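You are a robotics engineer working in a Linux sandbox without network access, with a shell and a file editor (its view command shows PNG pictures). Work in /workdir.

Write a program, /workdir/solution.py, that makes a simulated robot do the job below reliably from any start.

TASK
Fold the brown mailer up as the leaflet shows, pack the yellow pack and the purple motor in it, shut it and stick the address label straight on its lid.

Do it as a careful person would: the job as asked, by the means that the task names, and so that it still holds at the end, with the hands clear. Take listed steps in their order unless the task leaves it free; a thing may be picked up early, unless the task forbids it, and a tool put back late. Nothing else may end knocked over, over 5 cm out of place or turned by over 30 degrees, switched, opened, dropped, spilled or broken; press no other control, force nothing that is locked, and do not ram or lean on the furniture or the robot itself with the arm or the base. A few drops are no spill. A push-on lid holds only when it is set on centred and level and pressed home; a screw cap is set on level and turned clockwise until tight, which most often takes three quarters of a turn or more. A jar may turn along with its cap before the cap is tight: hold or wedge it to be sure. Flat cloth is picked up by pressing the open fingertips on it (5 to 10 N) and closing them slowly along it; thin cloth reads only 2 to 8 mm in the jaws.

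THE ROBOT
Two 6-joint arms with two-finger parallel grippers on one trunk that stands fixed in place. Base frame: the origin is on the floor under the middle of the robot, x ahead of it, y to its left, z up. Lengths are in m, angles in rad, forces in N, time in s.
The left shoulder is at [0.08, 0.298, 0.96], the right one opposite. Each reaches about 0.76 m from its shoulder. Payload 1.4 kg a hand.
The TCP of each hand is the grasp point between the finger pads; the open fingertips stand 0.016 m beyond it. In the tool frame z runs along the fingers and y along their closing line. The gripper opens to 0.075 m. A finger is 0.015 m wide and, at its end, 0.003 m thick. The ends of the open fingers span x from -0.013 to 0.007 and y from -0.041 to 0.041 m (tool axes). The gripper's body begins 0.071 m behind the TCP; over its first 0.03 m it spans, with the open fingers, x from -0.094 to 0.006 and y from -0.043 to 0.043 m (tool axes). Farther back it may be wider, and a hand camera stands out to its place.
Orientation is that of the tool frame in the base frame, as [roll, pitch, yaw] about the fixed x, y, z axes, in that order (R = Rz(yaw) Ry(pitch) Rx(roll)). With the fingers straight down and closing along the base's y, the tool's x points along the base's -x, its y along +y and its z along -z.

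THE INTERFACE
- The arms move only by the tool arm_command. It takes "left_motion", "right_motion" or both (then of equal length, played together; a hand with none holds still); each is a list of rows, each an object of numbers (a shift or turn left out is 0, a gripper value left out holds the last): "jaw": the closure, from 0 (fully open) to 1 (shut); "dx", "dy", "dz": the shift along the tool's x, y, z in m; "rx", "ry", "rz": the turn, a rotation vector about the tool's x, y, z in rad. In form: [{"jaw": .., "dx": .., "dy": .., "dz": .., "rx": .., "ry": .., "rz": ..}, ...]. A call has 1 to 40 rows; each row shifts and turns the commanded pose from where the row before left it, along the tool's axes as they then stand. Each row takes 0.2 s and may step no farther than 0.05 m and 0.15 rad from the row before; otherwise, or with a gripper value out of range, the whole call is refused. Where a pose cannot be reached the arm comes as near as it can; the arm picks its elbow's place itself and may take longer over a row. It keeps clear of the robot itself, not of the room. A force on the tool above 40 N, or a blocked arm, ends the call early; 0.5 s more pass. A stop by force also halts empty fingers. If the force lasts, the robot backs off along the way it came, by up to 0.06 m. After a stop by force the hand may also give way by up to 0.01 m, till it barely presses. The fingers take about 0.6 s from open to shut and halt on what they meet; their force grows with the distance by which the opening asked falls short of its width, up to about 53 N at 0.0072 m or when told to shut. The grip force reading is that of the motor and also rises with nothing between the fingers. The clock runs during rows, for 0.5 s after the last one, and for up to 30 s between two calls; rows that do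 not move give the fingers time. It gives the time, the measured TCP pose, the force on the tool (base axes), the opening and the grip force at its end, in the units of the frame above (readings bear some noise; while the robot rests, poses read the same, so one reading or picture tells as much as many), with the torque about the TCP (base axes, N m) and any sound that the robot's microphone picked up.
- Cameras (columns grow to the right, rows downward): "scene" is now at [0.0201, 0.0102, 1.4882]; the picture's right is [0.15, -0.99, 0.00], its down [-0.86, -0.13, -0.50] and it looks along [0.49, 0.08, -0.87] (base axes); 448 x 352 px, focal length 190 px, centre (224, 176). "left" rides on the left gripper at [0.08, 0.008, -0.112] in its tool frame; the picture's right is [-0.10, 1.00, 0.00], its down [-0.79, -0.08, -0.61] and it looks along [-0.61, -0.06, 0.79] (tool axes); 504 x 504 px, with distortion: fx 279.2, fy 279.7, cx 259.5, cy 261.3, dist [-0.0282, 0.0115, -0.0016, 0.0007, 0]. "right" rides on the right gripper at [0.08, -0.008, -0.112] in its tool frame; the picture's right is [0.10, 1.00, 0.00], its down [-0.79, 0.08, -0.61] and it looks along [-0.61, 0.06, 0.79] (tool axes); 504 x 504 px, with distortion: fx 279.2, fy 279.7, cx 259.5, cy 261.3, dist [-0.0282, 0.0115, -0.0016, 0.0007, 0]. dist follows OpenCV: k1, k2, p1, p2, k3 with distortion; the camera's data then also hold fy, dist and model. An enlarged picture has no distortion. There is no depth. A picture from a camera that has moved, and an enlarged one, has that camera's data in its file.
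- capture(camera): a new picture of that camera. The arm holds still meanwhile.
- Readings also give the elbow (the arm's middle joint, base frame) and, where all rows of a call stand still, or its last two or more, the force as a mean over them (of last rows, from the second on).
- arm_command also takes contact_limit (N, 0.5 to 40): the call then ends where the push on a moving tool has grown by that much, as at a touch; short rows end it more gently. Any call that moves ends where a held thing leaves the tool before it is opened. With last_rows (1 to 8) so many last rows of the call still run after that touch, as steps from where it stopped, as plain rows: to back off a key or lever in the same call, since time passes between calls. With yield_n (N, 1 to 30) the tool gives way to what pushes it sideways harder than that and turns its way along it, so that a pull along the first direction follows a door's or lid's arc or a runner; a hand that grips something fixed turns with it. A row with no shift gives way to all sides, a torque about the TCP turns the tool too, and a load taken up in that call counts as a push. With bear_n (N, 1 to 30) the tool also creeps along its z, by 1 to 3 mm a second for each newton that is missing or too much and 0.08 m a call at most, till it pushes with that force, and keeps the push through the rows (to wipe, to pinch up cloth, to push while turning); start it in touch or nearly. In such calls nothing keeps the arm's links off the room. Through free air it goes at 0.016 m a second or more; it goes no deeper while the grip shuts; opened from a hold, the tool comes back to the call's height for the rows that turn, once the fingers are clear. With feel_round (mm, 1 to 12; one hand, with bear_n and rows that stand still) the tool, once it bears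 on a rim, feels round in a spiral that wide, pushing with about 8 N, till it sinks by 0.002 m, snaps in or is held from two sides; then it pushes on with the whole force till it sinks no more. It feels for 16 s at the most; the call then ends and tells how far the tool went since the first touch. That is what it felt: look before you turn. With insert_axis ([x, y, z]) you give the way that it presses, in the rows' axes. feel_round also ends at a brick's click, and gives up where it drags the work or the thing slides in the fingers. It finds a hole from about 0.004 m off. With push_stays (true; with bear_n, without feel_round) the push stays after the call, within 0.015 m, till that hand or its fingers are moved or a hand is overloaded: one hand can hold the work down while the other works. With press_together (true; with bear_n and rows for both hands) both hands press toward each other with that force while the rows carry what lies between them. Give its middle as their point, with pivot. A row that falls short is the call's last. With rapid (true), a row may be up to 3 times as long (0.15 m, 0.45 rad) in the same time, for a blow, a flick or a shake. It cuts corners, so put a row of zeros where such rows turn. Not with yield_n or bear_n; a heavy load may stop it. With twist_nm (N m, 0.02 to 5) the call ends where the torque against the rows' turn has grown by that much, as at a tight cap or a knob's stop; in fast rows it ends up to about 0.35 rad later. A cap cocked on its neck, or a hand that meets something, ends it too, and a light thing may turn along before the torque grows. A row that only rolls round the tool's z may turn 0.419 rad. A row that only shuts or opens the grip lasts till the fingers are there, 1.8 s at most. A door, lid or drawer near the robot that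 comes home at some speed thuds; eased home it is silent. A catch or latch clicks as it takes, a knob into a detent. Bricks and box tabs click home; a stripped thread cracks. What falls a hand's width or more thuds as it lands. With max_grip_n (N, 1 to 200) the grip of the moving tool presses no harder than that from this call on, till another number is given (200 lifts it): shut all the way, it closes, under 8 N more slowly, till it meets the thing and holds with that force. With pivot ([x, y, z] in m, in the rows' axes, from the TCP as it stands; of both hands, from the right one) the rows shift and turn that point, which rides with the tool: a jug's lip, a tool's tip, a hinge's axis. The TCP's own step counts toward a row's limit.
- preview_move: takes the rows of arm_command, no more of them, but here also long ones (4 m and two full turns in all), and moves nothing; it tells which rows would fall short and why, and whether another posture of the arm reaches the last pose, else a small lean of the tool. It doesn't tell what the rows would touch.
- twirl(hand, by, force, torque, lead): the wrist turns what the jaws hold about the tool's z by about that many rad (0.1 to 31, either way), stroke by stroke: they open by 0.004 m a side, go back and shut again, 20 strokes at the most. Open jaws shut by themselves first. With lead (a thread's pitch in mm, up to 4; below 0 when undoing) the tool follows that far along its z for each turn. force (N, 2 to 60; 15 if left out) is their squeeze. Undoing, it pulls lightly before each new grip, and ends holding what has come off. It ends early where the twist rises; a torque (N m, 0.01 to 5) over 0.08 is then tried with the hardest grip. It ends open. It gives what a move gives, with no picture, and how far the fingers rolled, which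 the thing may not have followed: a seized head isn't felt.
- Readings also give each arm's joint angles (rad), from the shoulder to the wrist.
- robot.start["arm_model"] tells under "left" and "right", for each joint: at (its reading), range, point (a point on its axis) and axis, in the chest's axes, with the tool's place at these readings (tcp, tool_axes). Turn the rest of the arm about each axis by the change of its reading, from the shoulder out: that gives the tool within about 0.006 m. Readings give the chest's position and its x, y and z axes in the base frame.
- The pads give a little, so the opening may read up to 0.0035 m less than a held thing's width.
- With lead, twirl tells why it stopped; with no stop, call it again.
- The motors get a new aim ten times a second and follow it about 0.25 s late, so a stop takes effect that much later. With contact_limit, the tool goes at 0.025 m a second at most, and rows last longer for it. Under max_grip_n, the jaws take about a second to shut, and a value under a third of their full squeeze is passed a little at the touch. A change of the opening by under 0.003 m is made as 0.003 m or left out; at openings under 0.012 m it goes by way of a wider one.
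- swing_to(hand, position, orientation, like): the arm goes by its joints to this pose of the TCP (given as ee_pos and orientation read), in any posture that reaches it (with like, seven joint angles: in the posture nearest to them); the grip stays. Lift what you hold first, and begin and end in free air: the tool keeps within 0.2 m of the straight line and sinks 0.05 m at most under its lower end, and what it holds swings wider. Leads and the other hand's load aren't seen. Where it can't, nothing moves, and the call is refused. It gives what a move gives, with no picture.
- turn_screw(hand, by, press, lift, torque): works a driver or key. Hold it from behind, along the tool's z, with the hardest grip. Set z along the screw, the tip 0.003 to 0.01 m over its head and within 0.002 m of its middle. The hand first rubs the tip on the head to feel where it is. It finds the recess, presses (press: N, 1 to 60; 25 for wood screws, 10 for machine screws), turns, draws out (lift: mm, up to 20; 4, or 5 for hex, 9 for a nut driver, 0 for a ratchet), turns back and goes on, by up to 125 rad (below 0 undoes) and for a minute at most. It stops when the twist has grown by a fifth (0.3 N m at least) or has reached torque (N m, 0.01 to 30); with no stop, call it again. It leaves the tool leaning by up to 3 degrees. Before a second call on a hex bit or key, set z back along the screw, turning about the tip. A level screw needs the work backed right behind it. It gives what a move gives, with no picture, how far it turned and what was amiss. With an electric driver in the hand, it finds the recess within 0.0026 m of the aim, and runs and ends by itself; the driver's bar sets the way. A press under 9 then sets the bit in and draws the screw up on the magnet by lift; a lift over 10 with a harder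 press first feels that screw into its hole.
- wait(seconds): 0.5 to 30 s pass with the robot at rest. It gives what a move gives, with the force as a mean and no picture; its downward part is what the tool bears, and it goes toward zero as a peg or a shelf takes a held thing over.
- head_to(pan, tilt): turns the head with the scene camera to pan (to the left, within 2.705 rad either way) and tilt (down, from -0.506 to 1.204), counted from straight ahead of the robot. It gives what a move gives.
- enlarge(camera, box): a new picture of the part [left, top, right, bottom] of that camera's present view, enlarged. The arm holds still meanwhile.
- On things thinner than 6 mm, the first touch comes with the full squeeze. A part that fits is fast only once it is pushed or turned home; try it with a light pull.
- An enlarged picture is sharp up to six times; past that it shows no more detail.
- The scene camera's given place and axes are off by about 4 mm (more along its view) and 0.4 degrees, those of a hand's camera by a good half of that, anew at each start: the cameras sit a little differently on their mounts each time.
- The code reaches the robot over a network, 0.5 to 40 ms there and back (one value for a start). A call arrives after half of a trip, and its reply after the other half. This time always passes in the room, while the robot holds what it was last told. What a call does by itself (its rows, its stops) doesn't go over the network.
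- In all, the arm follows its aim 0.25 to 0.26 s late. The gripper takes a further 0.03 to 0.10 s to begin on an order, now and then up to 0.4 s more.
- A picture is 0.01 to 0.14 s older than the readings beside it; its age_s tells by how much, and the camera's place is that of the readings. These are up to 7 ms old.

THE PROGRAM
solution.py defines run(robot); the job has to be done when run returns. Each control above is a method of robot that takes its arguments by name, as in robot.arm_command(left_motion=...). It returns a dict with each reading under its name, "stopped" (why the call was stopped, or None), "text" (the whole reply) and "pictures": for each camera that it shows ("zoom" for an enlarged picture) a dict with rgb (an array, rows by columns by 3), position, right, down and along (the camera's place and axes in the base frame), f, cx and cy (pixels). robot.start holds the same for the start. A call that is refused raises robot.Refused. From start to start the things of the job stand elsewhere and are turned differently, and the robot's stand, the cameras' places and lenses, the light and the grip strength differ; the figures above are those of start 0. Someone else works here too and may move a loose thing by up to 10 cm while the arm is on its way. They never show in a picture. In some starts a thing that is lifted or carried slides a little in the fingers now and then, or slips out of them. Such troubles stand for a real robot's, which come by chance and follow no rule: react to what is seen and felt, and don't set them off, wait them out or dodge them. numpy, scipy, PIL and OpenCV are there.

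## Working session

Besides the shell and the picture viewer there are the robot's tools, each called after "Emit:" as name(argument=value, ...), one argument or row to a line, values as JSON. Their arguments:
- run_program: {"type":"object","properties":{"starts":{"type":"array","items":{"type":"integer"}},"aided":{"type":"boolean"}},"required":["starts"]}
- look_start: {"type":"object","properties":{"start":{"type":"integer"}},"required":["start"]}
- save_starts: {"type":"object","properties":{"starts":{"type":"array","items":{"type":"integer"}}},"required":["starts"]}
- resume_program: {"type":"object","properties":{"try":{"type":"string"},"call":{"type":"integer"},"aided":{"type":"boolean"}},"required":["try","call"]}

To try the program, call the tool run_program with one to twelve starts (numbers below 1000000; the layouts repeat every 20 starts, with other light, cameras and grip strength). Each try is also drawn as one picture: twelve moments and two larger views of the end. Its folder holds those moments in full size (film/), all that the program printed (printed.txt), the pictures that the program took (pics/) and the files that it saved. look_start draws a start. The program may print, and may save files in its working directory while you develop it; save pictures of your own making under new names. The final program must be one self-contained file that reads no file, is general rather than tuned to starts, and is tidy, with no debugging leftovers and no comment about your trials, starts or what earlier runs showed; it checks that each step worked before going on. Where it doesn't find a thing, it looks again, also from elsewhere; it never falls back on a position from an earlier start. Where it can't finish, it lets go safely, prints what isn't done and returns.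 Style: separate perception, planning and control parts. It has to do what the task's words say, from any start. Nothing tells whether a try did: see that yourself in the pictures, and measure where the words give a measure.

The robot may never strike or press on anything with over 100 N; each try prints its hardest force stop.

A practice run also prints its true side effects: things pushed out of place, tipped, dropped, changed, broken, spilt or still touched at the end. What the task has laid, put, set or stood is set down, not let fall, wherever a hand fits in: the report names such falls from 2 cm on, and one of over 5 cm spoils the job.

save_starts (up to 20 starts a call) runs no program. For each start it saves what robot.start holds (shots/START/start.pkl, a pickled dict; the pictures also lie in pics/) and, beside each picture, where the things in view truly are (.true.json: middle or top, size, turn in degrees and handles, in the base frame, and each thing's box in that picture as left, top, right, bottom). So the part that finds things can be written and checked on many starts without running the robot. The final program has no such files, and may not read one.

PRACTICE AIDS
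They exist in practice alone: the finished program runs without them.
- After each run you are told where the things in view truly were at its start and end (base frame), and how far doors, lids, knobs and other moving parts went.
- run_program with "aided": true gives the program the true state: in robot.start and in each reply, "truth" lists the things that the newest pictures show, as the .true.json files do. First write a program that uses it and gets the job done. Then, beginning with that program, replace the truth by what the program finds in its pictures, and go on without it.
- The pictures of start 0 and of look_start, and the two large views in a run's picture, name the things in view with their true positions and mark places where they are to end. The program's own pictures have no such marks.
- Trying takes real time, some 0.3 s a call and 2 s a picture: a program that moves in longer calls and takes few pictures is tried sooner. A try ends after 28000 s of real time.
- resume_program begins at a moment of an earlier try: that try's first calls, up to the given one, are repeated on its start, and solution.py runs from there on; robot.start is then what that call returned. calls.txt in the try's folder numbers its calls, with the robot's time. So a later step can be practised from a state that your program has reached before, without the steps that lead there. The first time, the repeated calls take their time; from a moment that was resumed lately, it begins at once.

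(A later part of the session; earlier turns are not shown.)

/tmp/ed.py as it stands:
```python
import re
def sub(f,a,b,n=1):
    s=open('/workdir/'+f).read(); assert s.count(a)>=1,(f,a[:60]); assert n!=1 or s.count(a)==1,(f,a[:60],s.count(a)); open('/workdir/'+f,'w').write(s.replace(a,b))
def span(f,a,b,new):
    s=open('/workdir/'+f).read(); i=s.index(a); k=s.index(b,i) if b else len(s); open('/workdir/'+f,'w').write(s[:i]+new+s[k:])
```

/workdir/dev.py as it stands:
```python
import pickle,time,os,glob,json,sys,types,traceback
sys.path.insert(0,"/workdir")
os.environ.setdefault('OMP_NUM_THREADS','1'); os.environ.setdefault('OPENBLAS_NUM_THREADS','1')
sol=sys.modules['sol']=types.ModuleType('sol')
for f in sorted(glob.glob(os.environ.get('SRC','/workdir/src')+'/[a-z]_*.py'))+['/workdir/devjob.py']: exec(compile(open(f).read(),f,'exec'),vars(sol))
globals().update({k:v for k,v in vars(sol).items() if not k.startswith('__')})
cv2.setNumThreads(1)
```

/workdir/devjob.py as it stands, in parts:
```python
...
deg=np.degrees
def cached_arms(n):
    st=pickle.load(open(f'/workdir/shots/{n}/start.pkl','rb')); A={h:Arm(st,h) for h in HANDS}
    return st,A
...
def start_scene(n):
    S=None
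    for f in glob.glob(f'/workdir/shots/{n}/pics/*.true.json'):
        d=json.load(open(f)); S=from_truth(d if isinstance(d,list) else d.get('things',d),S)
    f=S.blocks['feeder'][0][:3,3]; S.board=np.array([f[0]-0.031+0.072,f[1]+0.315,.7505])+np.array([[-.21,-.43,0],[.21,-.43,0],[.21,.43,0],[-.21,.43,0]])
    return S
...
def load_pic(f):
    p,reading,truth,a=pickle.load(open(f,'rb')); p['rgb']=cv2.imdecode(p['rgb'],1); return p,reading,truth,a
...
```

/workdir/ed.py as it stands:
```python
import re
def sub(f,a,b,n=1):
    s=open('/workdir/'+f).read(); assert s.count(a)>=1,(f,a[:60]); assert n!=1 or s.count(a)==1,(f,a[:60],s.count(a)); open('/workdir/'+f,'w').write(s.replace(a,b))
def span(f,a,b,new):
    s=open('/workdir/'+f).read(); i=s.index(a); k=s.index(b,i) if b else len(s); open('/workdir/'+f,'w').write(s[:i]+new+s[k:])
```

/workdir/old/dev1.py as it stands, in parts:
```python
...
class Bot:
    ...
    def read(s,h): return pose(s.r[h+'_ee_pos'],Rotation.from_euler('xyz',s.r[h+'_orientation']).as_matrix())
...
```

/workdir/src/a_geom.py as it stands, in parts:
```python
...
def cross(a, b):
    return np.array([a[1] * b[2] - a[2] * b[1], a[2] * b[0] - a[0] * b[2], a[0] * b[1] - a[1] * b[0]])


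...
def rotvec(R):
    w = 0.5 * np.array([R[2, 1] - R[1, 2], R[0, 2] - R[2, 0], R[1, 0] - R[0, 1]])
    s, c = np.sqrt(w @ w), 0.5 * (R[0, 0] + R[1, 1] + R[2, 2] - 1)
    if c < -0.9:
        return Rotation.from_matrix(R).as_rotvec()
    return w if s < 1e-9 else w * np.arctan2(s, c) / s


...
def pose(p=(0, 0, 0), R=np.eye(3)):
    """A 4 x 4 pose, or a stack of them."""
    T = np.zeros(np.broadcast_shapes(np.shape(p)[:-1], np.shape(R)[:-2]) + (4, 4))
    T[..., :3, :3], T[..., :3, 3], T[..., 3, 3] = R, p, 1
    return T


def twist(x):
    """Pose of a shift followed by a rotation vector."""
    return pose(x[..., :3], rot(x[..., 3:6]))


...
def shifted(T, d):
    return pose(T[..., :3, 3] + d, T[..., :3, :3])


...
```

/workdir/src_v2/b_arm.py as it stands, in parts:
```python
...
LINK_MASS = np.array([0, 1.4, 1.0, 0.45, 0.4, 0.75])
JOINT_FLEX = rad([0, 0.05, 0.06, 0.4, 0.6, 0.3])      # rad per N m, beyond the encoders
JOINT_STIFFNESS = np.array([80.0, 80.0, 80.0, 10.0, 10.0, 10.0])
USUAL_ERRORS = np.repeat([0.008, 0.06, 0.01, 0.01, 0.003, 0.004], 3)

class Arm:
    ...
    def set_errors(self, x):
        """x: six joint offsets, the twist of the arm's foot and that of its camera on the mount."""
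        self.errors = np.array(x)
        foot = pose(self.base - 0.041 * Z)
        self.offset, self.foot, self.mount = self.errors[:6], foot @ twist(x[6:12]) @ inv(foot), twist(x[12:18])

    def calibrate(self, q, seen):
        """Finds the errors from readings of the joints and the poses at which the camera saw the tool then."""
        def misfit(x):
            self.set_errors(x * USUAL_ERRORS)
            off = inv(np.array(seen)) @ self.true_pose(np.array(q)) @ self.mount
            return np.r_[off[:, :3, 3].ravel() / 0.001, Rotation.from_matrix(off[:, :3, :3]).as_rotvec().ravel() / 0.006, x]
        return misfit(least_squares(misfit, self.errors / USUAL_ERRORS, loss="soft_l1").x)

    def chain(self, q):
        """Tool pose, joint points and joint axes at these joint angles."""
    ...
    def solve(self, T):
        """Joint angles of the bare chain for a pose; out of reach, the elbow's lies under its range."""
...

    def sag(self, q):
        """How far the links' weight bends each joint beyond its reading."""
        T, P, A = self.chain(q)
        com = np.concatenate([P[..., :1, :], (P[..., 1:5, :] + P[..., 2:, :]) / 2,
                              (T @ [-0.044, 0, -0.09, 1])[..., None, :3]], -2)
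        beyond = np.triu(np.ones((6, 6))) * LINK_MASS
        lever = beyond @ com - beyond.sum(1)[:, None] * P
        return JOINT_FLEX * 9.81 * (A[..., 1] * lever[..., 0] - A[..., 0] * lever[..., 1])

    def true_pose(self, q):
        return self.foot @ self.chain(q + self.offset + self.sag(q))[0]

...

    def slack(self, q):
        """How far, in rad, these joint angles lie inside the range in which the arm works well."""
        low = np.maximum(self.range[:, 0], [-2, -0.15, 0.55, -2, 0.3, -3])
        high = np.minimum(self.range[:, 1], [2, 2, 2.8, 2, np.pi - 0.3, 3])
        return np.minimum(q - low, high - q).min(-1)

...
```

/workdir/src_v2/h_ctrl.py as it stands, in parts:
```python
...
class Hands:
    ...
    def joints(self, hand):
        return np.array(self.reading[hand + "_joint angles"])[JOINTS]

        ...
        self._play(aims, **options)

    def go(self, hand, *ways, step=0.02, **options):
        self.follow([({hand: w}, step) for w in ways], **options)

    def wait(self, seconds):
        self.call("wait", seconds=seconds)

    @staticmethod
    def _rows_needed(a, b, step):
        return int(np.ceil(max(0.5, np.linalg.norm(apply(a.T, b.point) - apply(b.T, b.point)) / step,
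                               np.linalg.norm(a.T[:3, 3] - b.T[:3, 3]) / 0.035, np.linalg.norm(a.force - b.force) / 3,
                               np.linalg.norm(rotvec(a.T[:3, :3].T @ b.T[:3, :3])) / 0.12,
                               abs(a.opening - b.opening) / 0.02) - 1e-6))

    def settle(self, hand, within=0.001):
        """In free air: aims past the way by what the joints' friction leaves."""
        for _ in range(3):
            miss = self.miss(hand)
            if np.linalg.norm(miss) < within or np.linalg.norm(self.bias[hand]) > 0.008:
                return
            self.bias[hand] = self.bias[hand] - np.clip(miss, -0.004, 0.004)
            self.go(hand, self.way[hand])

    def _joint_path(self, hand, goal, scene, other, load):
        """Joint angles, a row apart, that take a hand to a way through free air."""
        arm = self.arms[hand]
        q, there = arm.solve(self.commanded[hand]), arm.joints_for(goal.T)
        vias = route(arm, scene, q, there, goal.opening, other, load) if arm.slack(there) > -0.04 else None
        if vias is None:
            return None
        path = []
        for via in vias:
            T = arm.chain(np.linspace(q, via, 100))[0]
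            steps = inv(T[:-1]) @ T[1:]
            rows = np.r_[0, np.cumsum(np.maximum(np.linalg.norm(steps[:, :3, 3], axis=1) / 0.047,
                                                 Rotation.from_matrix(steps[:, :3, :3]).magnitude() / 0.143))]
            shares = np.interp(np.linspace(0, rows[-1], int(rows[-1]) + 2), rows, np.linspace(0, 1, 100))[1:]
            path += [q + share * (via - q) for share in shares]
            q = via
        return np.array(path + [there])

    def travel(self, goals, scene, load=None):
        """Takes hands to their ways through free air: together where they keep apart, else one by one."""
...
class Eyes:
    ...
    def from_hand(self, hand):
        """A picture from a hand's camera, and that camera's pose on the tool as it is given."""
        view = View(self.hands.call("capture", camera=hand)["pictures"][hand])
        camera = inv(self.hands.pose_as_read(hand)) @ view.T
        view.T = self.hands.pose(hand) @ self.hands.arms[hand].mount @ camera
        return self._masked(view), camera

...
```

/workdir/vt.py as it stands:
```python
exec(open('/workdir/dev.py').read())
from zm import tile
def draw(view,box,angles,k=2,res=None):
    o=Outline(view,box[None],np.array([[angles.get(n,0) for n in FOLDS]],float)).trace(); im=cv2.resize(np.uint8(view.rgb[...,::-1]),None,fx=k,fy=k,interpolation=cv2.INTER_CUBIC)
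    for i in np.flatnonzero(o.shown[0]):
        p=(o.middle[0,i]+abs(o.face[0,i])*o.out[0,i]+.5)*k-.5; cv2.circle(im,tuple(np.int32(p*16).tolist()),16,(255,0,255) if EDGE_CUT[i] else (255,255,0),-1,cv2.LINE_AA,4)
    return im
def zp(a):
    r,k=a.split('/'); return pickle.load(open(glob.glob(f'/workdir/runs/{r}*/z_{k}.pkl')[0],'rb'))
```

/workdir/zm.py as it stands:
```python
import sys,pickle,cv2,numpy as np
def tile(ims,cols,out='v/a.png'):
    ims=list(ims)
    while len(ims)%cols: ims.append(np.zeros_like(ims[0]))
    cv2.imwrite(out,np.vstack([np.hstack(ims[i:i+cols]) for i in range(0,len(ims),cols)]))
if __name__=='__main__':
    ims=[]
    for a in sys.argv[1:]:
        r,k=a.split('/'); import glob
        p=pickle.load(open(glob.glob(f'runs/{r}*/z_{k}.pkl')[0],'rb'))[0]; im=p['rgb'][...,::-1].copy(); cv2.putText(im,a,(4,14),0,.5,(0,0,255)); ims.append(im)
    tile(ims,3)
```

```bash
cd /workdir && cat > /tmp/g.py <<'E'
exec(open('/workdir/dev.py').read())
np.set_printoptions(precision=1)
C=pickle.load(open('/tmp/cal72.pkl','rb'))
for key in ((17,'left'),(9,'right'),(5,'left')):
    arm,Q,seen,info=C[key]; Q=np.array(Q); T=np.array(seen)@inv(arm.mount); R=arm.chain(Q)[0]; M=arm.true_pose(Q); print(key)
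    for k in range(len(Q)): print(deg(Q[k]).round(),(R[k,:3,3]*1e3).round(),'seen',((T-R)[k,:3,3]*1e3).round(),'model',((M-R)[k,:3,3]*1e3).round(),'rot',deg(rotvec(T[k,:3,:3]@M[k,:3,:3].T)))
E
python3 /tmp/g.py 2>&1 | tr -s ' ' | sed 's/\. / /g;s/\.\]/]/g'
```

```text
(17, 'left')
[ 24 3 145 -18 68 -37] [389 111 869] seen [-17 -15 23] model [-18 -15 23] rot [ 0.1 -0.2 0.2]
[ 26 6 122 29 71 29] [326 91 896] seen [-12 -18 10] model [-13 -17 10] rot [ 0 -0.1 0.3]
[39 45 65 80 89 31] [341 42 890] seen [-13 -23 -5] model [-13 -24 -5] rot [-0.1 -0 -0 ]
[ 6 64 58 88 40 -8] [412 138 856] seen [ -9 -9 -11] model [-16 -10 -11] rot [ 0.4 -0.3 0.7]
[ 17 58 49 79 58 -105] [504 106 848] seen [ 3 -14 -2] model [ -7 -18 3] rot [-0.1 -0 0.5]
[ 10 32 105 17 46 -104] [517 132 850] seen [-15 -15 17] model [-13 -14 17] rot [ 0 -0.3 -0 ]
[ 54 15 122 27 132 -91] [377 103 915] seen [-24 -22 10] model [-23 -22 10] rot [0.3 0.1 0.2]
[ 65 26 111 37 139 -3] [312 58 877] seen [-26 -23 2] model [-25 -24 2] rot [ 0 0.1 -0.1]
[ 60 67 46 76 135 -61] [418 -29 859] seen [-27 -24 -3] model [-25 -24 -3] rot [0.1 0 0 ]
[ 47 51 57 71 101 104] [384 -68 863] seen [-19 -28 4] model [-18 -28 4] rot [ 0.1 0.2 -0.1]
[ 4 38 119 15 32 104] [408 110 841] seen [-21 -11 9] model [-21 -10 9] rot [ 0.1 -0.1 -0.1]
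[ 45 22 132 -26 102 82] [387 -37 852] seen [-24 -19 25] model [-26 -18 23] rot [ 0.1 -0.1 0.3]
(9, 'right')
[ 65 12 117 23 117 21] [270 13 889] seen [-15 21 5] model [-13 22 5] rot [-0.1 -0 -0 ]
[ 77 16 115 21 135 98] [243 95 904] seen [-14 20 8] model [-13 20 8] rot [-0.1 -0.1 -0.1]
[ 66 46 71 50 103 85] [267 167 850] seen [-12 21 3] model [-7 23 1] rot [ 0.1 -0 0.2]
[10 59 54 62 37 85] [529 -58 914] seen [-2 6 4] model [-3 5 4] rot [ 0.1 0.2 -0.1]
[24 46 78 39 36 12] [414 13 883] seen [-9 8 6] model [-7 10 5] rot [-0.1 -0.1 -0.1]
[ 34 20 129 -14 56 15] [336 8 853] seen [-11 10 14] model [-11 11 14] rot [-0.1 -0.1 -0.2]
[ 38 42 113 -14 51 90] [340 97 825] seen [-9 8 14] model [-9 8 13] rot [-0.1 -0.1 -0.2]
[ 47 62 36 75 85 -12] [393 59 863] seen [-1 18 -4] model [-6 20 -3] rot [-0.1 0.4 -0.2]
[ 34 49 49 79 81 -105] [479 -39 915] seen [-3 13 2] model [-3 13 2] rot [-0.1 -0 0.1]
[ 26 28 104 32 53 -65] [397 -60 846] seen [-7 10 8] model [-6 10 7] rot [-0.1 -0.1 0.1]
[ 66 30 96 41 133 -67] [354 13 920] seen [-13 13 -0] model [-14 13 -2] rot [-0.2 0.2 0 ]
[ 51 21 143 -35 92 -112] [373 7 849] seen [-13 9 14] model [-13 7 15] rot [ 0.2 -0.2 0.1]
(5, 'left')
[ 15 5 134 1 61 -59] [418 155 881] seen [-1 -0 14] model [-1 -0 13] rot [0 0.2 0.1]
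[ 14 36 91 53 30 -22] [382 81 901] seen [-3 -4 1] model [-2 -2 -0] rot [ 0 0.1 -0 ]
[36 47 57 73 84 -2] [402 37 894] seen [ 2 -7 4] model [ 3 -6 4] rot [-0 0 -0]
[ 58 68 49 73 145 -73] [449 -13 870] seen [-5 -7 9] model [-5 -8 10] rot [-0.3 -0.3 -0 ]
[ 48 21 124 13 135 -109] [420 116 892] seen [-7 -6 16] model [-6 -4 17] rot [ 0.1 -0.1 -0.1]
[ 64 16 127 25 136 -4] [294 96 863] seen [-3 -9 11] model [-3 -9 11] rot [ 0.1 0 -0 ]
[ 9 8 117 28 76 22] [408 187 908] seen [ 1 -2 10] model [ 1 -0 10] rot [-0.1 0 -0.1]
[-12 38 101 79 39 57] [362 206 917] seen [-10 -2 -4] model [-9 -1 -4] rot [-0 0 -0.1]
[ 49 22 104 31 90 97] [320 -70 888] seen [ 3 -7 10] model [ 2 -8 9] rot [ 0.1 0 -0.1]
[ 41 15 146 -36 96 82] [360 5 859] seen [-1 -3 17] model [-1 -3 17] rot [-0 0 -0.1]
[ 65 50 58 71 132 92] [ 333 -102 884] seen [ 0 -12 8] model [ 0 -12 8] rot [ 0 -0.1 -0.2]
[ 7 69 33 82 43 -88] [548 148 843] seen [ 3 9 -0] model [0 1 2] rot [0 0.6 0.6]
```

```bash
cd /workdir && cat > /tmp/g.py <<'E'
from vt import *
np.set_printoptions(precision=1)
C=pickle.load(open('/tmp/cal72.pkl','rb')); ims=[]
for n,h in ((17,'left'),):
    d=f'runs/072_start{n}'; j=pickle.load(open(d+'/job.pkl','rb'))
    pics=[load_pic(f) for f in sorted(glob.glob(d+'/p_*.pkl'))]
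    for k,(p,r,t,a) in enumerate([x for x in pics if x[3]['camera']==h][1:]):
        j.hands.reading=r; j.hands.way={}; j.hands.call=lambda *a,**k:{'pictures':{h:p}}
        view,cam=j.eyes.from_hand(h); print(k,r['t'],cam[:3,3]*1e3,deg(rotvec(cam[:3,:3])),[(x['centre'],x['yaw']) for x in t if x['name']=='brown mailer'],r['chest position'],r[h+'_elbow'])
        if k in (2,3,4): view.T=C[n,h][2][k]@cam; ims.append(draw(view,j.scene.box,{},1))
tile(ims,3)
E
python3 /tmp/g.py 2>&1; cat runs/072_start17/log.txt | cut -c1-200 | head
```

```text
0 7.3 [  80.6    8.2 -112.7] [-28.4 -31.5  91.6] [([0.519, -0.087, 0.75], 32.0)] [0.0001, 0.0001, 0.9602] [0.0922, 0.2859, 1.224]
1 11.3 [  80.8    7.8 -112.6] [-28.3 -31.3  91.8] [([0.519, -0.087, 0.75], 32.0)] [0.0001, 0.0001, 0.9602] [0.1031, 0.2788, 1.2219]
2 14.4 [  80.8    7.8 -112.4] [-28.3 -31.4  91.8] [([0.519, -0.087, 0.75], 32.0)] [0.0001, 0.0001, 0.9602] [0.2211, 0.171, 1.146]
3 18.0 [  80.7    7.9 -112.5] [-28.3 -31.3  91.7] [([0.519, -0.087, 0.75], 32.0)] [0.0001, 0.0001, 0.9602] [0.3169, 0.2731, 1.074]
4 23.2 [  80.6    7.8 -112.6] [-28.5 -31.4  91.7] [([0.519, -0.087, 0.75], 32.0)] [0.0001, 0.0001, 0.9602] [0.293, 0.227, 1.0999]
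5 26.2 [  80.7    7.7 -112.4] [-28.5 -31.4  91.6] [([0.519, -0.087, 0.75], 32.0)] [0.0001, 0.0001, 0.9602] [0.218, 0.2722, 1.1829]
6 30.2 [  80.5    8.2 -112.2] [-28.6 -31.5  91.7] [([0.519, -0.087, 0.75], 32.0)] [0.0001, 0.0001, 0.9602] [0.111, 0.2289, 1.2151]
7 34.1 [  80.9    7.9 -112.4] [-28.4 -31.5  91.7] [([0.519, -0.087, 0.75], 32.0)] [0.0001, 0.0001, 0.9602] [0.116, 0.1772, 1.198]
8 37.9 [  80.8    7.7 -112.4] [-28.6 -31.5  91.8] [([0.519, -0.087, 0.75], 32.0)] [0.0001, 0.0001, 0.9602] [0.1921, 0.0719, 1.0627]
9 44.5 [  80.5    8.  -112.5] [-28.4 -31.2  91.8] [([0.519, -0.087, 0.75], 32.0)] [0.0001, 0.0001, 0.9602] [0.2119, 0.1351, 1.1271]
10 48.4 [  80.7    8.  -112.5] [-28.5 -31.3  91.7] [([0.519, -0.087, 0.75], 32.0)] [0.0001, 0.0001, 0.9602] [0.2431, 0.2859, 1.167]
11 52.8 [  80.7    7.9 -112.4] [-28.4 -31.2  91.7] [([0.519, -0.087, 0.75], 32.0)] [0.0001, 0.0001, 0.9602] [0.145, 0.2149, 1.2038]
left [ 0.0053 -0.0105  0.009  -0.1209 -0.0016 -0.0142 -0.0289 -0.0044  0.0064  0.0081 -0.0044 -0.0096 -0.0026  0.002   0.0023 -0.0022 -0.0024 -0.0001] 1.8530417707060787 84
right [-0.004  -0.0035  0.0025  0.0057 -0.0335  0.0611 -0.0064 -0.0112  0.0011 -0.0076 -0.0157 -0.0067  0.0015 -0.001  -0.0005 -0.0026 -0.0005  0.0003] 0.5336568492781056 84
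```

View /workdir/v/a.png

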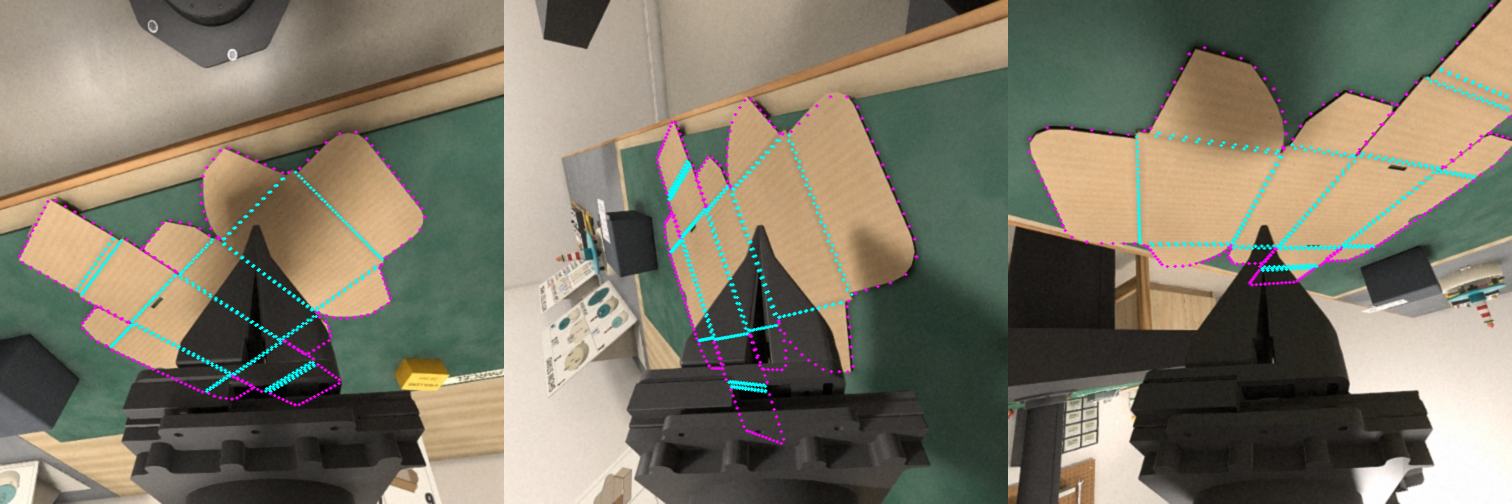

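```bash
cd /workdir && cat > /tmp/g.py <<'E'
exec(open('/workdir/dev.py').read())
np.set_printoptions(precision=1)
C=pickle.load(open('/tmp/cal72.pkl','rb'))
for key,bad in (((17,'left'),(3,4)),((9,'right'),(2,7)),((5,'left'),(11,)),((5,'right'),())):
    arm,Q,seen,info=C[key]; j=pickle.load(open(f'runs/072_start{key[0]}/job.pkl','rb')); W=pose((start_scene(key[0]).box-j.scene.box)[:3,3])
    Q=np.array(Q); seen=W@np.array(seen); good=[k for k in range(len(Q)) if k not in bad]; arm.calibrate(Q[good],seen[good])
    T=seen@inv(arm.mount); M=arm.true_pose(Q); print(key,deg(arm.errors[:6]),arm.errors[6:9]*1e3)
    for k in range(len(Q)): print(k,deg(Q[k]).round(),'seen',deg(arm.solve(T[k])-Q[k]),'model',deg(arm.solve(M[k])-Q[k])[:4],'e',((T-M)[k,:3,3]*1e3).round())
E
python3 /tmp/g.py 2>&1 | tr -s ' ' | sed 's/\. / /g;s/\.\]/]/g'
```

```text
(17, 'left') [ 0.3 -0.3 0.1 -6.7 0.1 -1.1] [-22.7 4 4.2]
0 [ 24 3 145 -18 68 -37] seen [ 2 -5.7 4.9 -5.5 1.5 -0.6] model [ 2.1 -5.8 4.9 -5.2] e [ 1 1 -0]
1 [ 26 6 122 29 71 29] seen [ 2.1 -5.2 4.9 -6.3 1.3 0.2] model [ 2.1 -5.2 4.9 -6.2] e [ 1 -0 -0]
2 [39 45 65 80 89 31] seen [ 2.1 -5.1 8.5 -9.7 0.3 0.5] model [ 2.3 -5.2 8.7 -9.7] e [ 1 0 -0]
3 [ 6 64 58 88 40 -8] seen [ 0.1 -5.2 9.2 -11.3 1 -0.3] model [ 0.5 -6.4 12.2 -12.3] e [9 2 1]
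4 [ 17 58 49 79 58 -105] seen [ 0.2 -4.2 8.5 -10.5 0.5 -1 ] model [ 1.1 -7.4 13.6 -12.6] e [12 4 -4]
5 [ 10 32 105 17 46 -104] seen [ 0.9 -4.9 7.3 -8.6 0.6 -1.2] model [ 0.8 -4.7 6.9 -8.2] e [-1 -1 0]
6 [ 54 15 122 27 132 -91] seen [ 3.9 -2.8 2.7 -3 1.3 3 ] model [ 3.8 -3 3 -3.4] e [-0 -0 -1]
7 [ 65 26 111 37 139 -3] seen [ 3.8 -2.3 2.8 -3.2 0.5 3.4] model [ 3.9 -1.8 2.1 -2.7] e [-1 2 -0]
8 [ 60 67 46 76 135 -61] seen [ 2.9 -3.9 8 -7.8 -0 2.1] model [ 2.8 -4 8.2 -8.1] e [-1 -0 0]
9 [ 47 51 57 71 101 104] seen [ 2.6 -4.7 8.3 -9 0.4 0.8] model [ 2.5 -4.9 8.8 -9.5] e [-1 -1 0]
10 [ 4 38 119 15 32 104] seen [ 0.5 -4.1 6.2 -7.9 0.6 -1.9] model [ 0.3 -3.8 6.4 -8.3] e [ 0 -1 1]
11 [ 45 22 132 -26 102 82] seen [ 3.1 -3.7 4.6 -6.3 2.3 0.1] model [ 3.1 -3.7 4.7 -6.5] e [ 0 -0 0]
(9, 'right') [-0.2 -0 0.6 -5.3 -0.8 4.8] [-16.5 -0.4 2.3]
0 [ 65 12 117 23 117 21] seen [ 2.6 -1.1 2.1 -3.5 1.3 7.3] model [ 2.4 -1 1.9 -3.6] e [-1 -0 -0]
1 [ 77 16 115 21 135 98] seen [ 2.4 0.1 1 -2.5 1.2 7.9] model [ 2.4 0 0.8 -2.3] e [-0 -0 -1]
2 [ 66 46 71 50 103 85] seen [ 1.7 -1.9 5 -6.3 0.5 6.6] model [ 1.5 -1 3.4 -5.5] e [-3 -2 0]
3 [10 59 54 62 37 85] seen [-0.1 -4.7 9.7 -9.9 -0.1 5.5] model [-0.1 -5.2 10.2 -9.7] e [ 2 1 -1]
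4 [24 46 78 39 36 12] seen [ 0.4 -4.3 8 -8.9 0.6 5.9] model [ 0.4 -3.6 7.1 -8.4] e [-2 -1 1]
5 [ 34 20 129 -14 56 15] seen [ 1.1 -2.9 4.4 -5.9 1.3 5.4] model [ 1.2 -2.8 4.3 -5.9] e [ 1 -1 0]
6 [ 38 42 113 -14 51 90] seen [ 0.9 -2.3 5 -7.1 1.1 5.4] model [ 1 -2 4.7 -7 ] e [ 0 -1 1]
7 [ 47 62 36 75 85 -12] seen [ 0.4 -3.2 7.9 -8.4 0 5.8] model [ 1 -5 10.8 -9.8] e [ 6 -1 -2]
8 [ 34 49 49 79 81 -105] seen [ 1 -4.2 8.5 -8.7 0.4 6.1] model [ 0.9 -4.5 8.8 -8.6] e [ 1 1 -1]
9 [ 26 28 104 32 53 -65] seen [ 0.9 -3.5 5.4 -6.9 0.7 5.9] model [ 0.8 -3.3 5.3 -7 ] e [-1 0 1]
10 [ 66 30 96 41 133 -67] seen [ 1.7 -0.5 1.6 -2.8 0.3 7.5] model [ 1.9 -0.5 1.9 -3.3] e [ 1 -0 1]
11 [ 51 21 143 -35 92 -112] seen [ 2.2 -1.2 3.3 -6.2 1.8 5.6] model [ 2.1 -1.8 3.3 -5.2] e [ 0 2 -1]
(5, 'left') [ 0 0 0.1 -3.2 2.3 1.3] [-13.2 -5.9 1.4]
0 [ 15 5 134 1 61 -59] seen [ 1.8 -3.2 2.8 -2.9 3.8 2.7] model [ 2 -3.1 3 -3.3] e [0 1 1]
1 [ 14 36 91 53 30 -22] seen [ 1.5 -3.4 5.2 -7 2.8 3.9] model [ 1.4 -3.2 5 -6.8] e [-1 -0 0]
2 [36 47 57 73 84 -2] seen [ 1.7 -2.4 4.1 -4.5 2.8 2.9] model [ 1.7 -2.4 4.2 -4.6] e [0 0 0]
3 [ 58 68 49 73 145 -73] seen [ 1.6 0 0.5 -1 2.4 4.4] model [ 1.7 0.6 -0.6 0.1] e [ 1 1 -0]
4 [ 48 21 124 13 135 -109] seen [ 2.9 -0.6 0.4 -0 3.7 4.6] model [ 2.6 -0.8 0.6 -0.2] e [-1 -2 -1]
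5 [ 64 16 127 25 136 -4] seen [ 2.9 0.3 -0.7 0.9 3.4 5.3] model [ 2.9 0.3 -0.7 0.8] e [-0 0 0]
6 [ 9 8 117 28 76 22] seen [ 1.7 -3.2 3.1 -3.1 3.2 2.7] model [ 1.6 -3.2 3.2 -3.1] e [-0 -1 0]
7 [-12 38 101 79 39 57] seen [ 0.7 -3 4.9 -5.7 2 1.7] model [ 0.6 -3.1 4.8 -5.6] e [-0 -0 -1]
8 [ 49 22 104 31 90 97] seen [ 2.2 -0.9 1.1 -2.6 3.7 3 ] model [ 2.3 -1 1.4 -2.8] e [1 0 0]
9 [ 41 15 146 -36 96 82] seen [ 2.8 -1.7 1.7 -2.4 4.8 2.4] model [ 2.9 -1.7 1.7 -2.4] e [-0 0 -0]
10 [ 65 50 58 71 132 92] seen [ 2 0.9 -1 -0.6 2.9 3.8] model [ 2 0.9 -1.2 -0.4] e [-0 -0 -0]
11 [ 7 69 33 82 43 -88] seen [-0.2 -5.1 10.5 -8.1 2.6 1.8] model [ 0.9 -7 13.6 -10.3] e [ 4 10 -3]
(5, 'right') [-0.1 0 -0 5.3 -1.9 -1.9] [24 -2.3 -8.3]
0 [ 8 8 143 -11 53 -5] seen [-1.7 4.7 -4.7 5.9 -1.8 -3.4] model [-1.3 4.8 -4.7 5.6] e [ 0 -2 1]
1 [ 35 15 109 39 106 6] seen [-2.5 3.7 -3.2 4 -1.5 -4.3] model [-2.4 3.7 -3.2 4.2] e [ 0 -0 -0]
2 [ 27 32 85 58 92 -58] seen [-1.5 4.3 -5.9 6.5 -0.8 -3.2] model [-1.8 4.4 -5.8 6.4] e [-1 2 1]
3 [ 3 29 115 58 37 -98] seen [-1 4.4 -6.4 7 -1 -2.8] model [-0.9 4.1 -6 6.6] e [ 0 -0 -0]
4 [ 0 47 69 57 46 -4] seen [-0.5 5.5 -8.9 8.7 -1.4 -2.3] model [ -0.6 6.1 -10.4 9.3] e [-3 1 -1]
5 [ 3 45 84 64 33 85] seen [-0.8 5.1 -8.5 8.3 -1.1 -2.4] model [-0.8 5 -8.5 8.4] e [ 0 -1 -0]
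6 [ 8 16 129 28 35 85] seen [-1.2 4.1 -4.8 5.9 -0.9 -2.7] model [-1.3 4.6 -5.3 6.7] e [-0 0 0]
7 [ 60 20 118 -8 117 73] seen [-3.3 2.8 -1.2 3.1 -3 -5.2] model [-3.3 3 -1.3 3 ] e [-1 -0 1]
8 [ 77 44 67 66 147 33] seen [-3.1 1.1 1.8 -0.2 -0.5 -6.4] model [-3 0.8 2 -0.3] e [ 1 0 -1]
9 [ 39 48 61 64 94 105] seen [-2 5.1 -7.6 7.8 -0.7 -3.7] model [-2.1 5.3 -7.9 7.9] e [-1 -0 0]
10 [ 75 54 73 52 150 -75] seen [-3.4 1 1.6 -1.2 -0.6 -7.7] model [-3.3 1.3 1.1 -0.7] e [ 1 -1 0]
11 [ 55 2 139 -2 111 -78] seen [-4.2 3.7 -1 1.6 -3.5 -6.2] model [-4.2 3.6 -1.1 1.9] e [ 0 1 -1]
```

```bash
cd /workdir && cat > /tmp/cal.py <<'E'
exec(open('/workdir/dev.py').read())
np.set_printoptions(precision=1)
C={k:v for k,v in pickle.load(open('/tmp/cal72.pkl','rb')).items() if v[1]}; D={}
for key,(arm,Q,seen,info) in C.items():
    j=pickle.load(open(f'runs/072_start{key[0]}/job.pkl','rb')); W=pose((start_scene(key[0]).box-j.scene.box)[:3,3]); st,_=cached_arms(key[0])
    D[key]=arm,np.array(Q),W@np.array(seen),np.array(st[key[1]+'_joint angles'])[JOINTS],j.scene.box[:3,3]
def jac(arm,q):
    T,P,A=arm.chain(q); return np.concatenate([np.cross(A,T[...,None,:3,3]-P),A],-1).swapaxes(-1,-2)
def delta(arm,q,s,kind,cap,norm,lam=0):
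    def capped(d): return d*np.minimum(1,cap/(np.linalg.norm(d,norm,axis=-1,keepdims=True)+1e-9))
    def lin(q):
        J=jac(arm,q); return capped((J.swapaxes(-1,-2)@np.linalg.solve(J@J.swapaxes(-1,-2)+lam**2*np.eye(6),np.r_[s,0,0,0])[...,None])[...,0])
    if kind=='ik': return capped(arm.solve(shifted(arm.chain(q)[0],s))-q)
    d=lin(q)
    if kind=='true':
        for _ in range(3): d=lin(q+d)
    return d
PRI=np.r_[np.repeat([.008,.06,.03,.003,.004],3),.001,.001,.001,.004,.004,.006]
def fit(key,*m):
    arm,Q,seen,q0,c=D[key]
    def f(x):
        y=x*PRI; q=Q+y[:6]+arm.sag(Q); T=pose(c)@twist(y[15:])@pose(-c)@arm.chain(q+delta(arm,q,y[6:9],*m))[0]@twist(y[9:15]); off=inv(seen)@T
        return np.r_[off[:,:3,3].ravel()/.001,Rotation.from_matrix(off[:,:3,:3]).as_rotvec().ravel()/.004,x]
    x=least_squares(f,np.zeros(21)).x; r=f(x); return x*PRI,r@r
if __name__=='__main__':
  keys=[(17,'left'),(9,'right'),(5,'left'),(5,'right'),(2,'right'),(9,'left'),(0,'left'),(12,'left')]
  for m in [('ik',9,2)]+[(k,c,n) for k in ('ik','read','true') for c,n in ((.12,np.inf),(.15,np.inf),(.18,2),(.2,2))]+[(k,9,2,l) for k in('read','true') for l in (.01,.03)]:
    print(m,[round(fit(k,*m)[1]) for k in keys])
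E
time python3 /tmp/cal.py 2>&1
```

```text
('ik', 9, 2) [216, 109, 116, 84, 66, 42, 49, 33]
('ik', 0.12, inf) [80, 58, 65, 99, 52, 44, 54, 33]
('ik', 0.15, inf) [77, 60, 69, 83, 54, 42, 49, 33]
('ik', 0.18, 2) [77, 60, 67, 85, 53, 42, 49, 33]
('ik', 0.2, 2) [76, 63, 69, 79, 55, 42, 49, 33]
('read', 0.12, inf) [76, 57, 56, 98, 50, 43, 55, 33]
('read', 0.15, inf) [71, 59, 55, 85, 51, 39, 53, 33]
('read', 0.18, 2) [69, 58, 55, 86, 50, 39, 53, 33]
('read', 0.2, 2) [70, 61, 55, 82, 52, 40, 53, 33]
('true', 0.12, inf) [83, 58, 66, 100, 54, 48, 55, 33]
('true', 0.15, inf) [82, 62, 72, 84, 57, 48, 49, 33]
('true', 0.18, 2) [82, 62, 70, 86, 55, 48, 49, 33]
('true', 0.2, 2) [83, 66, 74, 80, 64, 48, 48, 33]
('read', 9, 2, 0.01) [231, 118, 121, 82, 69, 41, 53, 33]
('read', 9, 2, 0.03) [213, 102, 103, 89, 60, 44, 54, 33]
('true', 9, 2, 0.01) [186, 98, 110, 103, 63, 48, 48, 33]
('true', 9, 2, 0.03) [179, 95, 106, 88, 60, 54, 48, 33]
real	0m25.863s
user	0m25.765s
sys	0m0.084s
```

```bash
cd /workdir && cat > /tmp/cal2.py <<'E'
exec(open('/tmp/cal.py').read().split("if __name__")[0])
np.set_printoptions(precision=2)
F0=JOINT_FLEX.copy(); L0=np.array([sol.SHOULDER_OUT,sol.UPPER_ARM,sol.FOREARM,sol.WRIST]); T0=TCP_FROM_WRIST.copy()
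GP=np.r_[rad([.1,.1,.4,.6]),[.003]*4,[.01]*3,[.005]*3,[.003]*3,.05]
def res(key,x,g,kind='read'):
    arm,Q,seen,q0,c=D[key]; y=x*PRI; g=g*GP; sol.JOINT_FLEX=F0+np.r_[0,g[:4],0]; sol.SHOULDER_OUT,sol.UPPER_ARM,sol.FOREARM,sol.WRIST=L0+g[4:8]
    q=Q+y[:6]+np.r_[0,g[8:11],0,0]+arm.sag(Q); T=pose(c+g[11:14])@twist(y[15:])@pose(-c)@arm.chain(q+delta(arm,q,y[6:9],kind,.15+g[17],np.inf))[0]@twist(y[9:15]+np.r_[g[14:17],0,0,0]); off=inv(seen)@T
    return np.r_[off[:,:3,3].ravel()/.001,Rotation.from_matrix(off[:,:3,:3]).as_rotvec().ravel()/.004,x]
Xs={k:fit(k,'read',.15,np.inf)[0]/PRI for k in D}; g=np.zeros(len(GP))
for it in range(4):
    H=np.eye(len(g)); b=-g; keep={}; tot=[]
    for k,x in Xs.items():
        r=res(k,x,g); A=np.array([res(k,x+1e-4*e,g)-r for e in np.eye(21)]).T*1e4; B=np.array([res(k,x,g+1e-4*e)-r for e in np.eye(len(g))]).T*1e4
        Ap=np.linalg.pinv(A); N=B-A@(Ap@B); H=H+N.T@N; b=b-N.T@r; keep[k]=Ap,B,r; tot.append(round(r@r))
    dg=np.linalg.solve(H,b); g=g+dg
    for k,(Ap,B,r) in keep.items(): Xs[k]=Xs[k]-Ap@(r+B@dg)
    print(sum(tot),tot)
G=g*GP; sd=np.sqrt(np.diag(np.linalg.inv(H)))*GP
for nm,s,sc in (('flex',slice(0,4),57.3),('len',slice(4,8),1e3),('off',slice(8,11),57.3),('world',slice(11,14),1e3),('cam',slice(14,17),1e3),('cap',slice(17,18),100)): print(nm,G[s]*sc,sd[s]*sc)
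np.set_printoptions(precision=1)
for k,x in Xs.items():
    arm,Q,seen,q0,c=D[k]; y=x*PRI; e=(arm.chain(q0+y[:6]+np.r_[0,G[8:11],0,0]+arm.sag(q0))[0]-arm.chain(q0)[0])[:3,3]
    print(k[0],k[1][0],deg(y[:6]),y[6:9]*1e3,'at start',(e+y[6:9])*1e3,y[9:12]*1e3)
E
time python3 /tmp/cal2.py 2>&1 | tr -s ' '
```

```text
1102 [53, 23, 46, 51, 30, 41, 55, 85, 13, 39, 59, 57, 51, 33, 65, 42, 33, 46, 68, 71, 52, 51, 38]
995 [45, 18, 39, 51, 27, 37, 48, 80, 14, 36, 60, 52, 46, 29, 56, 28, 34, 38, 66, 64, 47, 49, 31]
989 [45, 18, 39, 52, 27, 37, 47, 75, 14, 37, 61, 52, 45, 29, 56, 28, 33, 38, 66, 63, 47, 49, 31]
990 [45, 18, 39, 52, 27, 37, 47, 75, 14, 37, 62, 52, 45, 29, 56, 28, 33, 38, 66, 63, 47, 49, 31]
flex [-0.02 -0.02 -0. -0.18] [0.01 0.02 0.04 0.06]
len [-0.07 -1.39 -1.74 -0.2 ] [0.7 0.31 0.47 0.38]
off [-0.01 -0.01 -0.02] [0.18 0.18 0.45]
world [ 4.26 3.8 -2.76] [0.99 1.07 1.53]
cam [-0.73 0.33 -0.7 ] [0.62 0.62 0.68]
cap [1.33] [0.9]
0 l [-0.3 0.1 -0.2 4.6 0.4 1.8] [16.2 -5.8 -1.8] at start [-2.3 -2.5 0.9] [-1.2 1.3 -0.6]
0 r [ 0.2 -0.2 -0.2 2.5 -0.1 1.5] [10.1 -4.2 -2.2] at start [ 2.2 -9.8 -0.9] [2.1 0.8 1.5]
2 l [-0. -0.5 0.2 -1.8 -0.1 0.5] [-7.6 -3.7 1.1] at start [-1.9 -6. 0.1] [-3. 1.8 1.8]
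2 r [-0.2 0.5 -0.3 -3.8 0.6 0.6] [-17.3 -0. 7.2] at start [-2.1 7.1 1. ] [ 2.4 -1.6 0.2]
4 l [-0.2 -0. -0.2 4. -0.6 -0.6] [15.1 -3.1 -2. ] at start [-0.7 -7.9 0.4] [-0.2 -1.5 -2.5]
4 r [ 0.3 0.2 -0.2 0.7 1. -1.7] [ 2.4 -0.4 -0.2] at start [ 1.4 -4.8 -3. ] [1.5 0.8 0.8]
5 l [-0.3 0.1 -0. -3.1 2.3 1.3] [-15. -14. 5.8] at start [ -0.1 -13.7 1.2] [ 1.2 -0. -1.9]
5 r [-0.7 0.3 0. 5. -1.9 -2.1] [22. -4.1 -1.4] at start [ 4.4 -16.7 0.9] [-2.9 0.1 4.2]
6 l [ 0.3 -0.1 0.1 -3.1 -0.5 -0.8] [-10.6 -1.5 5.6] at start [0.3 4.5 2.5] [ 1. 0.7 -2.8]
9 l [ 0.2 -0.5 0.1 -4.4 0.8 0.1] [-19.5 -4.2 3.7] at start [-2.3 -4.1 1.2] [-1.4 0.6 0.6]
9 r [-0.5 0.3 -0.1 -4.7 -0.8 4.7] [-20.4 -4.1 3.4] at start [-6.4 14.3 -1.7] [ 3.8 -1.2 -2.6]
10 l [-0.1 0.2 -0.1 2.5 1. 0.2] [10.1 -7.9 2.2] at start [-0.3 -3.5 2.6] [ 0.1 -0.3 -5.5]
10 r [-0.3 -0.2 0.5 2.9 -1. -1.6] [15.6 -2.2 -0.7] at start [ 4.5 -13.4 -0.9] [ 1. 1.1 -1.8]
12 l [-0.1 0. -0.1 0.2 -1. 2.3] [ 1.2 -1. 1.3] at start [-0.4 -4.8 0.4] [-3.1 -1.9 2.6]
12 r [ 0.1 0.1 -0.2 -1.9 0.5 -5. ] [-8.4 -0.2 2.5] at start [-2. 0.8 -0.4] [-2.4 2.9 -0.8]
14 l [ 0.5 -0.2 0.2 1.1 3.7 1.4] [ 2.6 -10.8 2.3] at start [ 3.1 -1.3 0.4] [-2.2 -1.8 3.6]
14 r [0.3 0.2 0.2 1.1 1.1 1.9] [ 6. -3. 3.7] at start [-0.4 -0.2 2. ] [2.3 0.7 0.6]
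16 l [ 0.3 -0.3 -0.3 2.9 1.9 0.1] [ 8.5 -8.6 -1.5] at start [-3.6 -7.1 2.2] [-1.1 -0.7 -0.7]
16 r [ 0.1 0.1 -0.2 -0.5 0.6 -0.9] [-3. -0.4 1.2] at start [-0.7 0.1 -1.1] [-0.5 0.6 -0.9]
17 l [ 0.2 -0.1 0.1 -6.9 -0.1 -1.1] [-27.3 -4.8 4.2] at start [ -3.2 -18.6 -0.7] [-1.5 0.9 2.7]
17 r [-0.5 -0.1 0.2 0.3 -1.9 3.4] [ 2.6 -7.6 3.2] at start [-0.9 -3.8 2.5] [ 2.2 -1.2 -1.6]
19 l [ 0.2 0.1 0.4 -1.9 0.2 -0.9] [-3.5 -4.5 4.7] at start [ 0.7 -8.1 -0.1] [-0.8 -0.1 1.3]
19 r [-0.1 -0. 0.2 3.6 2.3 -0.5] [14.5 3.9 0.9] at start [ 3.3 -10.5 1. ] [ 2.1 -1.7 1.2]
real	0m7.381s
user	0m7.289s
sys	0m0.084s
```

```bash
cd /workdir && python3 - <<'E'
from ed import *
f='src/b_arm.py'
sub(f,'JOINT_FLEX = rad([0, 0.05, 0.06, 0.4, 0.6, 0.3]) ','JOINT_FLEX = rad([0, 0.04, 0.04, 0.4, 0.4, 0.4]) ')
sub(f,'USUAL_ERRORS = np.repeat([0.008, 0.06, 0.01, 0.01, 0.003, 0.004], 3)','USUAL_ERRORS = np.repeat([0.006, 0.06, 0.007, 0.006, 0.003, 0.004], 3)\nHOME_POSTURE = rad([0, 18, 87, 75, 90, 0])')
sub(f,'''twist(x[12:18])

''','''twist(x[12:18])
        bent = HOME_POSTURE + self.offset + self._sag(*self.chain(HOME_POSTURE))
        self.shift = (self.chain(HOME_POSTURE)[0] - self.chain(bent)[0])[:3, 3]

''')
sub(f,'foot = pose(self.base - 0.041 * Z)','foot = pose([0.4, 0, 0.8])')
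sub(f,"the twist of the arm's foot and","the twist of the arm as a whole and")
span(f,'    def sag(self','    def slack','''    @staticmethod
    def _sag(T, P, A):
        com = np.concatenate([P[..., :1, :], (P[..., 1:5, :] + P[..., 2:, :]) / 2,
                              (T @ [-0.044, 0, -0.09, 1])[..., None, :3]], -2)
        further = np.triu(np.ones((6, 6))) * LINK_MASS
        lever = further @ com - further.sum(1)[:, None] * P
        return JOINT_FLEX * 9.81 * (A[..., 1] * lever[..., 0] - A[..., 0] * lever[..., 1])

    def deviation(self, q):
        """How far the joints truly stand from these readings: their offsets, their sag under the links' weight, and
        a bounded part that keeps the tool's place true at the home posture."""
        T, P, A = self.chain(q + self.offset)
        jacobian = np.concatenate([np.cross(A, T[..., None, :3, 3] - P), A], -1)
        normal = jacobian @ np.swapaxes(jacobian, -1, -2) + 1e-8 * np.eye(6)
        part = np.linalg.solve(normal, jacobian[..., :3] @ self.shift[:, None])[..., 0]
        return self.offset + self._sag(T, P, A) + part / np.maximum(np.abs(part).max(-1, keepdims=True) / 0.155, 1)

    def true_pose(self, q):
        return self.foot @ self.chain(q + self.deviation(q))[0]

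    def joints_for(self, T, rounds=4):
        """Motor readings at which the tool truly stands at T."""
        q = true = self.solve(inv(self.foot) @ T)
        for _ in range(rounds):
            q = true - self.deviation(q)
        return q

''')
E
cat > /tmp/g.py <<'E'
exec(open('/workdir/dev.py').read())
np.set_printoptions(precision=1)
C=pickle.load(open('/tmp/cal72.pkl','rb')); tot=0; cv={5:[],7:[],9:[]}
for (n,h),(arm,Q,seen,info) in C.items():
    if not Q: continue
    Q=np.array(Q); seen=np.array(seen); arm.set_errors(np.zeros(18)); r=arm.calibrate(Q,seen); x=arm.errors; e=np.linalg.norm(r[:3*len(Q)].reshape(-1,3),axis=1); tot+=r@r
    print(n,h[0],'%.0f %.1f/%.1f'%(r@r,e.mean(),e.max()),deg(x[:6]),(x[6:9]*1e3),deg(x[9:12]),x[12:15]*1e3); full=arm.true_pose(Q); keep=x
    for m in cv:
        ch=[0]
        while len(ch)<m: ch.append(np.argmax(cdist(Q,Q[ch]).min(1)))
        arm.calibrate(Q[ch],seen[ch]); cv[m].append(np.linalg.norm((arm.true_pose(Q)-full)[:,:3,3],axis=1).mean()*1e3)
    arm.set_errors(keep)
print(tot,{m:(np.mean(v).round(2),np.max(v).round(2)) for m,v in cv.items()}); pickle.dump({k:v[0].errors for k,v in C.items()},open('errors72.pkl','wb'))
E
python3 /tmp/g.py 2>&1 | tr -s ' '
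```

```text
0 l 37 1.3/2.0 [-0.1 -0.1 -0. 4.5 0.4 1.9] [ 0.6 -1.1 0.9] [ 0.4 -0.6 0.1] [-1.8 1.5 0.3]
0 r 19 0.9/1.7 [ 0.1 -0.3 -0.2 2.6 -0.1 1.5] [ 2.2 -0.3 0.3] [-0.3 -0.4 0.2] [1.5 1.1 2. ]
2 l 38 1.2/2.3 [-0.1 -0.6 0.1 -1.8 -0.1 0.5] [ 4.4 5.6 -0.8] [0.2 0.1 0. ] [-3.7 2.1 2.9]
2 r 34 1.0/2.0 [-0. 0.2 -0.3 -3.7 0.5 0.6] [ 5.8 3.5 -0.9] [-0.4 -0.9 0.2] [ 1.5 -1.2 1.3]
4 l 24 0.9/1.7 [-0.2 -0.2 -0.1 4. -0.6 -0.6] [-8.4 -7.3 1.7] [ 0.2 -0.3 0.2] [-1.1 -1.2 -1.9]
4 r 33 1.1/1.8 [ 0.2 0.1 -0.1 0.7 0.9 -1.7] [-8.3 -8.8 2.1] [-0.3 -0.8 0.2] [0.8 0.9 1.5]
5 l 58 1.3/5.4 [-0.3 0. 0. -3.2 2.3 1.2] [1.1 1.3 6.5] [ 0.1 -0.5 -0.2] [ 0.6 0.4 -1. ]
5 r 54 1.1/2.3 [-0.3 0.1 0.1 5.1 -2. -1.9] [7.9 0.8 5.5] [-0.6 -1.2 -0.1] [-3.7 0.3 5.1]
6 l 10 0.6/1.2 [ 0.2 -0.1 0.1 -3. -0.5 -0.8] [-5.9 1.7 -1.2] [ 0.2 -0.5 -0.1] [ 0.2 0.9 -2.3]
9 l 33 1.1/2.3 [ 0.2 -0.6 0.1 -4.4 0.8 0.1] [-1.1 8.4 5. ] [-0.3 -0.2 -0.1] [-2.2 1. 1.6]
9 r 43 1.2/2.1 [-0.3 -0. -0.1 -4.7 -0.9 4.8] [1.1 7. 0.9] [-0.7 -0.6 -0.1] [ 3. -1. -1.7]
10 l 44 1.3/2.5 [-0.1 0.1 -0.1 2.7 0.9 0.2] [0.3 6.4 9.5] [ 0.3 -0.8 0. ] [-0.8 0.1 -4.6]
10 r 39 1.2/1.6 [-0.2 -0.3 0.5 3. -1. -1.5] [2.9 7.1 8.6] [-0.6 -0.7 -0.2] [ 0.4 1.4 -1.1]
12 l 24 0.9/1.7 [-0.1 -0.1 -0. 0.2 -1. 2.3] [ 0.3 -0.5 2.4] [ 0.2 -0.6 0.1] [-3.9 -1.7 3.3]
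12 r 47 1.3/2.8 [ 0.1 -0.1 -0.1 -1.8 0.4 -4.9] [-1.2 -2.7 3.1] [-0.3 -1. 0.1] [-3.4 3.3 0.2]
14 l 36 1.2/2.3 [ 0.1 -0.3 0.2 1.2 3.6 1.4] [3.5 1.4 0.2] [ 0.1 -0.2 -0.6] [-3.1 -1.5 4.7]
14 r 24 0.9/1.7 [0.2 0.1 0.3 1.2 1. 1.9] [ 7.8 -0.8 -1.9] [-0.2 -0.8 0.2] [1.5 1.1 1.3]
16 l 41 1.3/3.4 [ 0.2 -0.4 -0.2 2.9 1.9 0.1] [-5.1 -1.4 10.8] [-0.1 -0.1 -0.1] [-1.7 -0.3 -0.3]
16 r 56 1.5/3.2 [ 0.1 -0.1 -0.2 -0.4 0.5 -0.8] [-2.3 -1.1 9.3] [-0.5 -0.8 0.1] [-1.2 1. -0.2]
17 l 66 1.6/3.4 [-0.1 -0.4 -0. -6.7 -0. -1.2] [-8.8 -7.7 1.1] [ 0.5 0.1 -0.6] [-2.4 1.1 3.5]
17 r 38 1.1/2.3 [-0.3 -0.2 0.2 0.4 -1.9 3.5] [-6. -7.5 1.4] [-0.4 -0.8 -0.4] [ 1.5 -0.9 -0.7]
19 l 35 1.2/2.1 [ 0.2 0.1 0.3 -1.8 0.2 -0.9] [-0.7 3. 1.7] [ 0.3 -0.9 -0.2] [-1.7 0.4 2.1]
19 r 27 1.0/1.8 [-0. -0.1 0.2 3.6 2.3 -0.4] [-4.3 1.3 3.4] [-0. -0.5 0. ] [ 1.4 -1.3 1.7]
859.5581848117556 {5: (np.float64(0.84), np.float64(1.35)), 7: (np.float64(0.63), np.float64(1.16)), 9: (np.float64(0.39), np.float64(0.85))}
```

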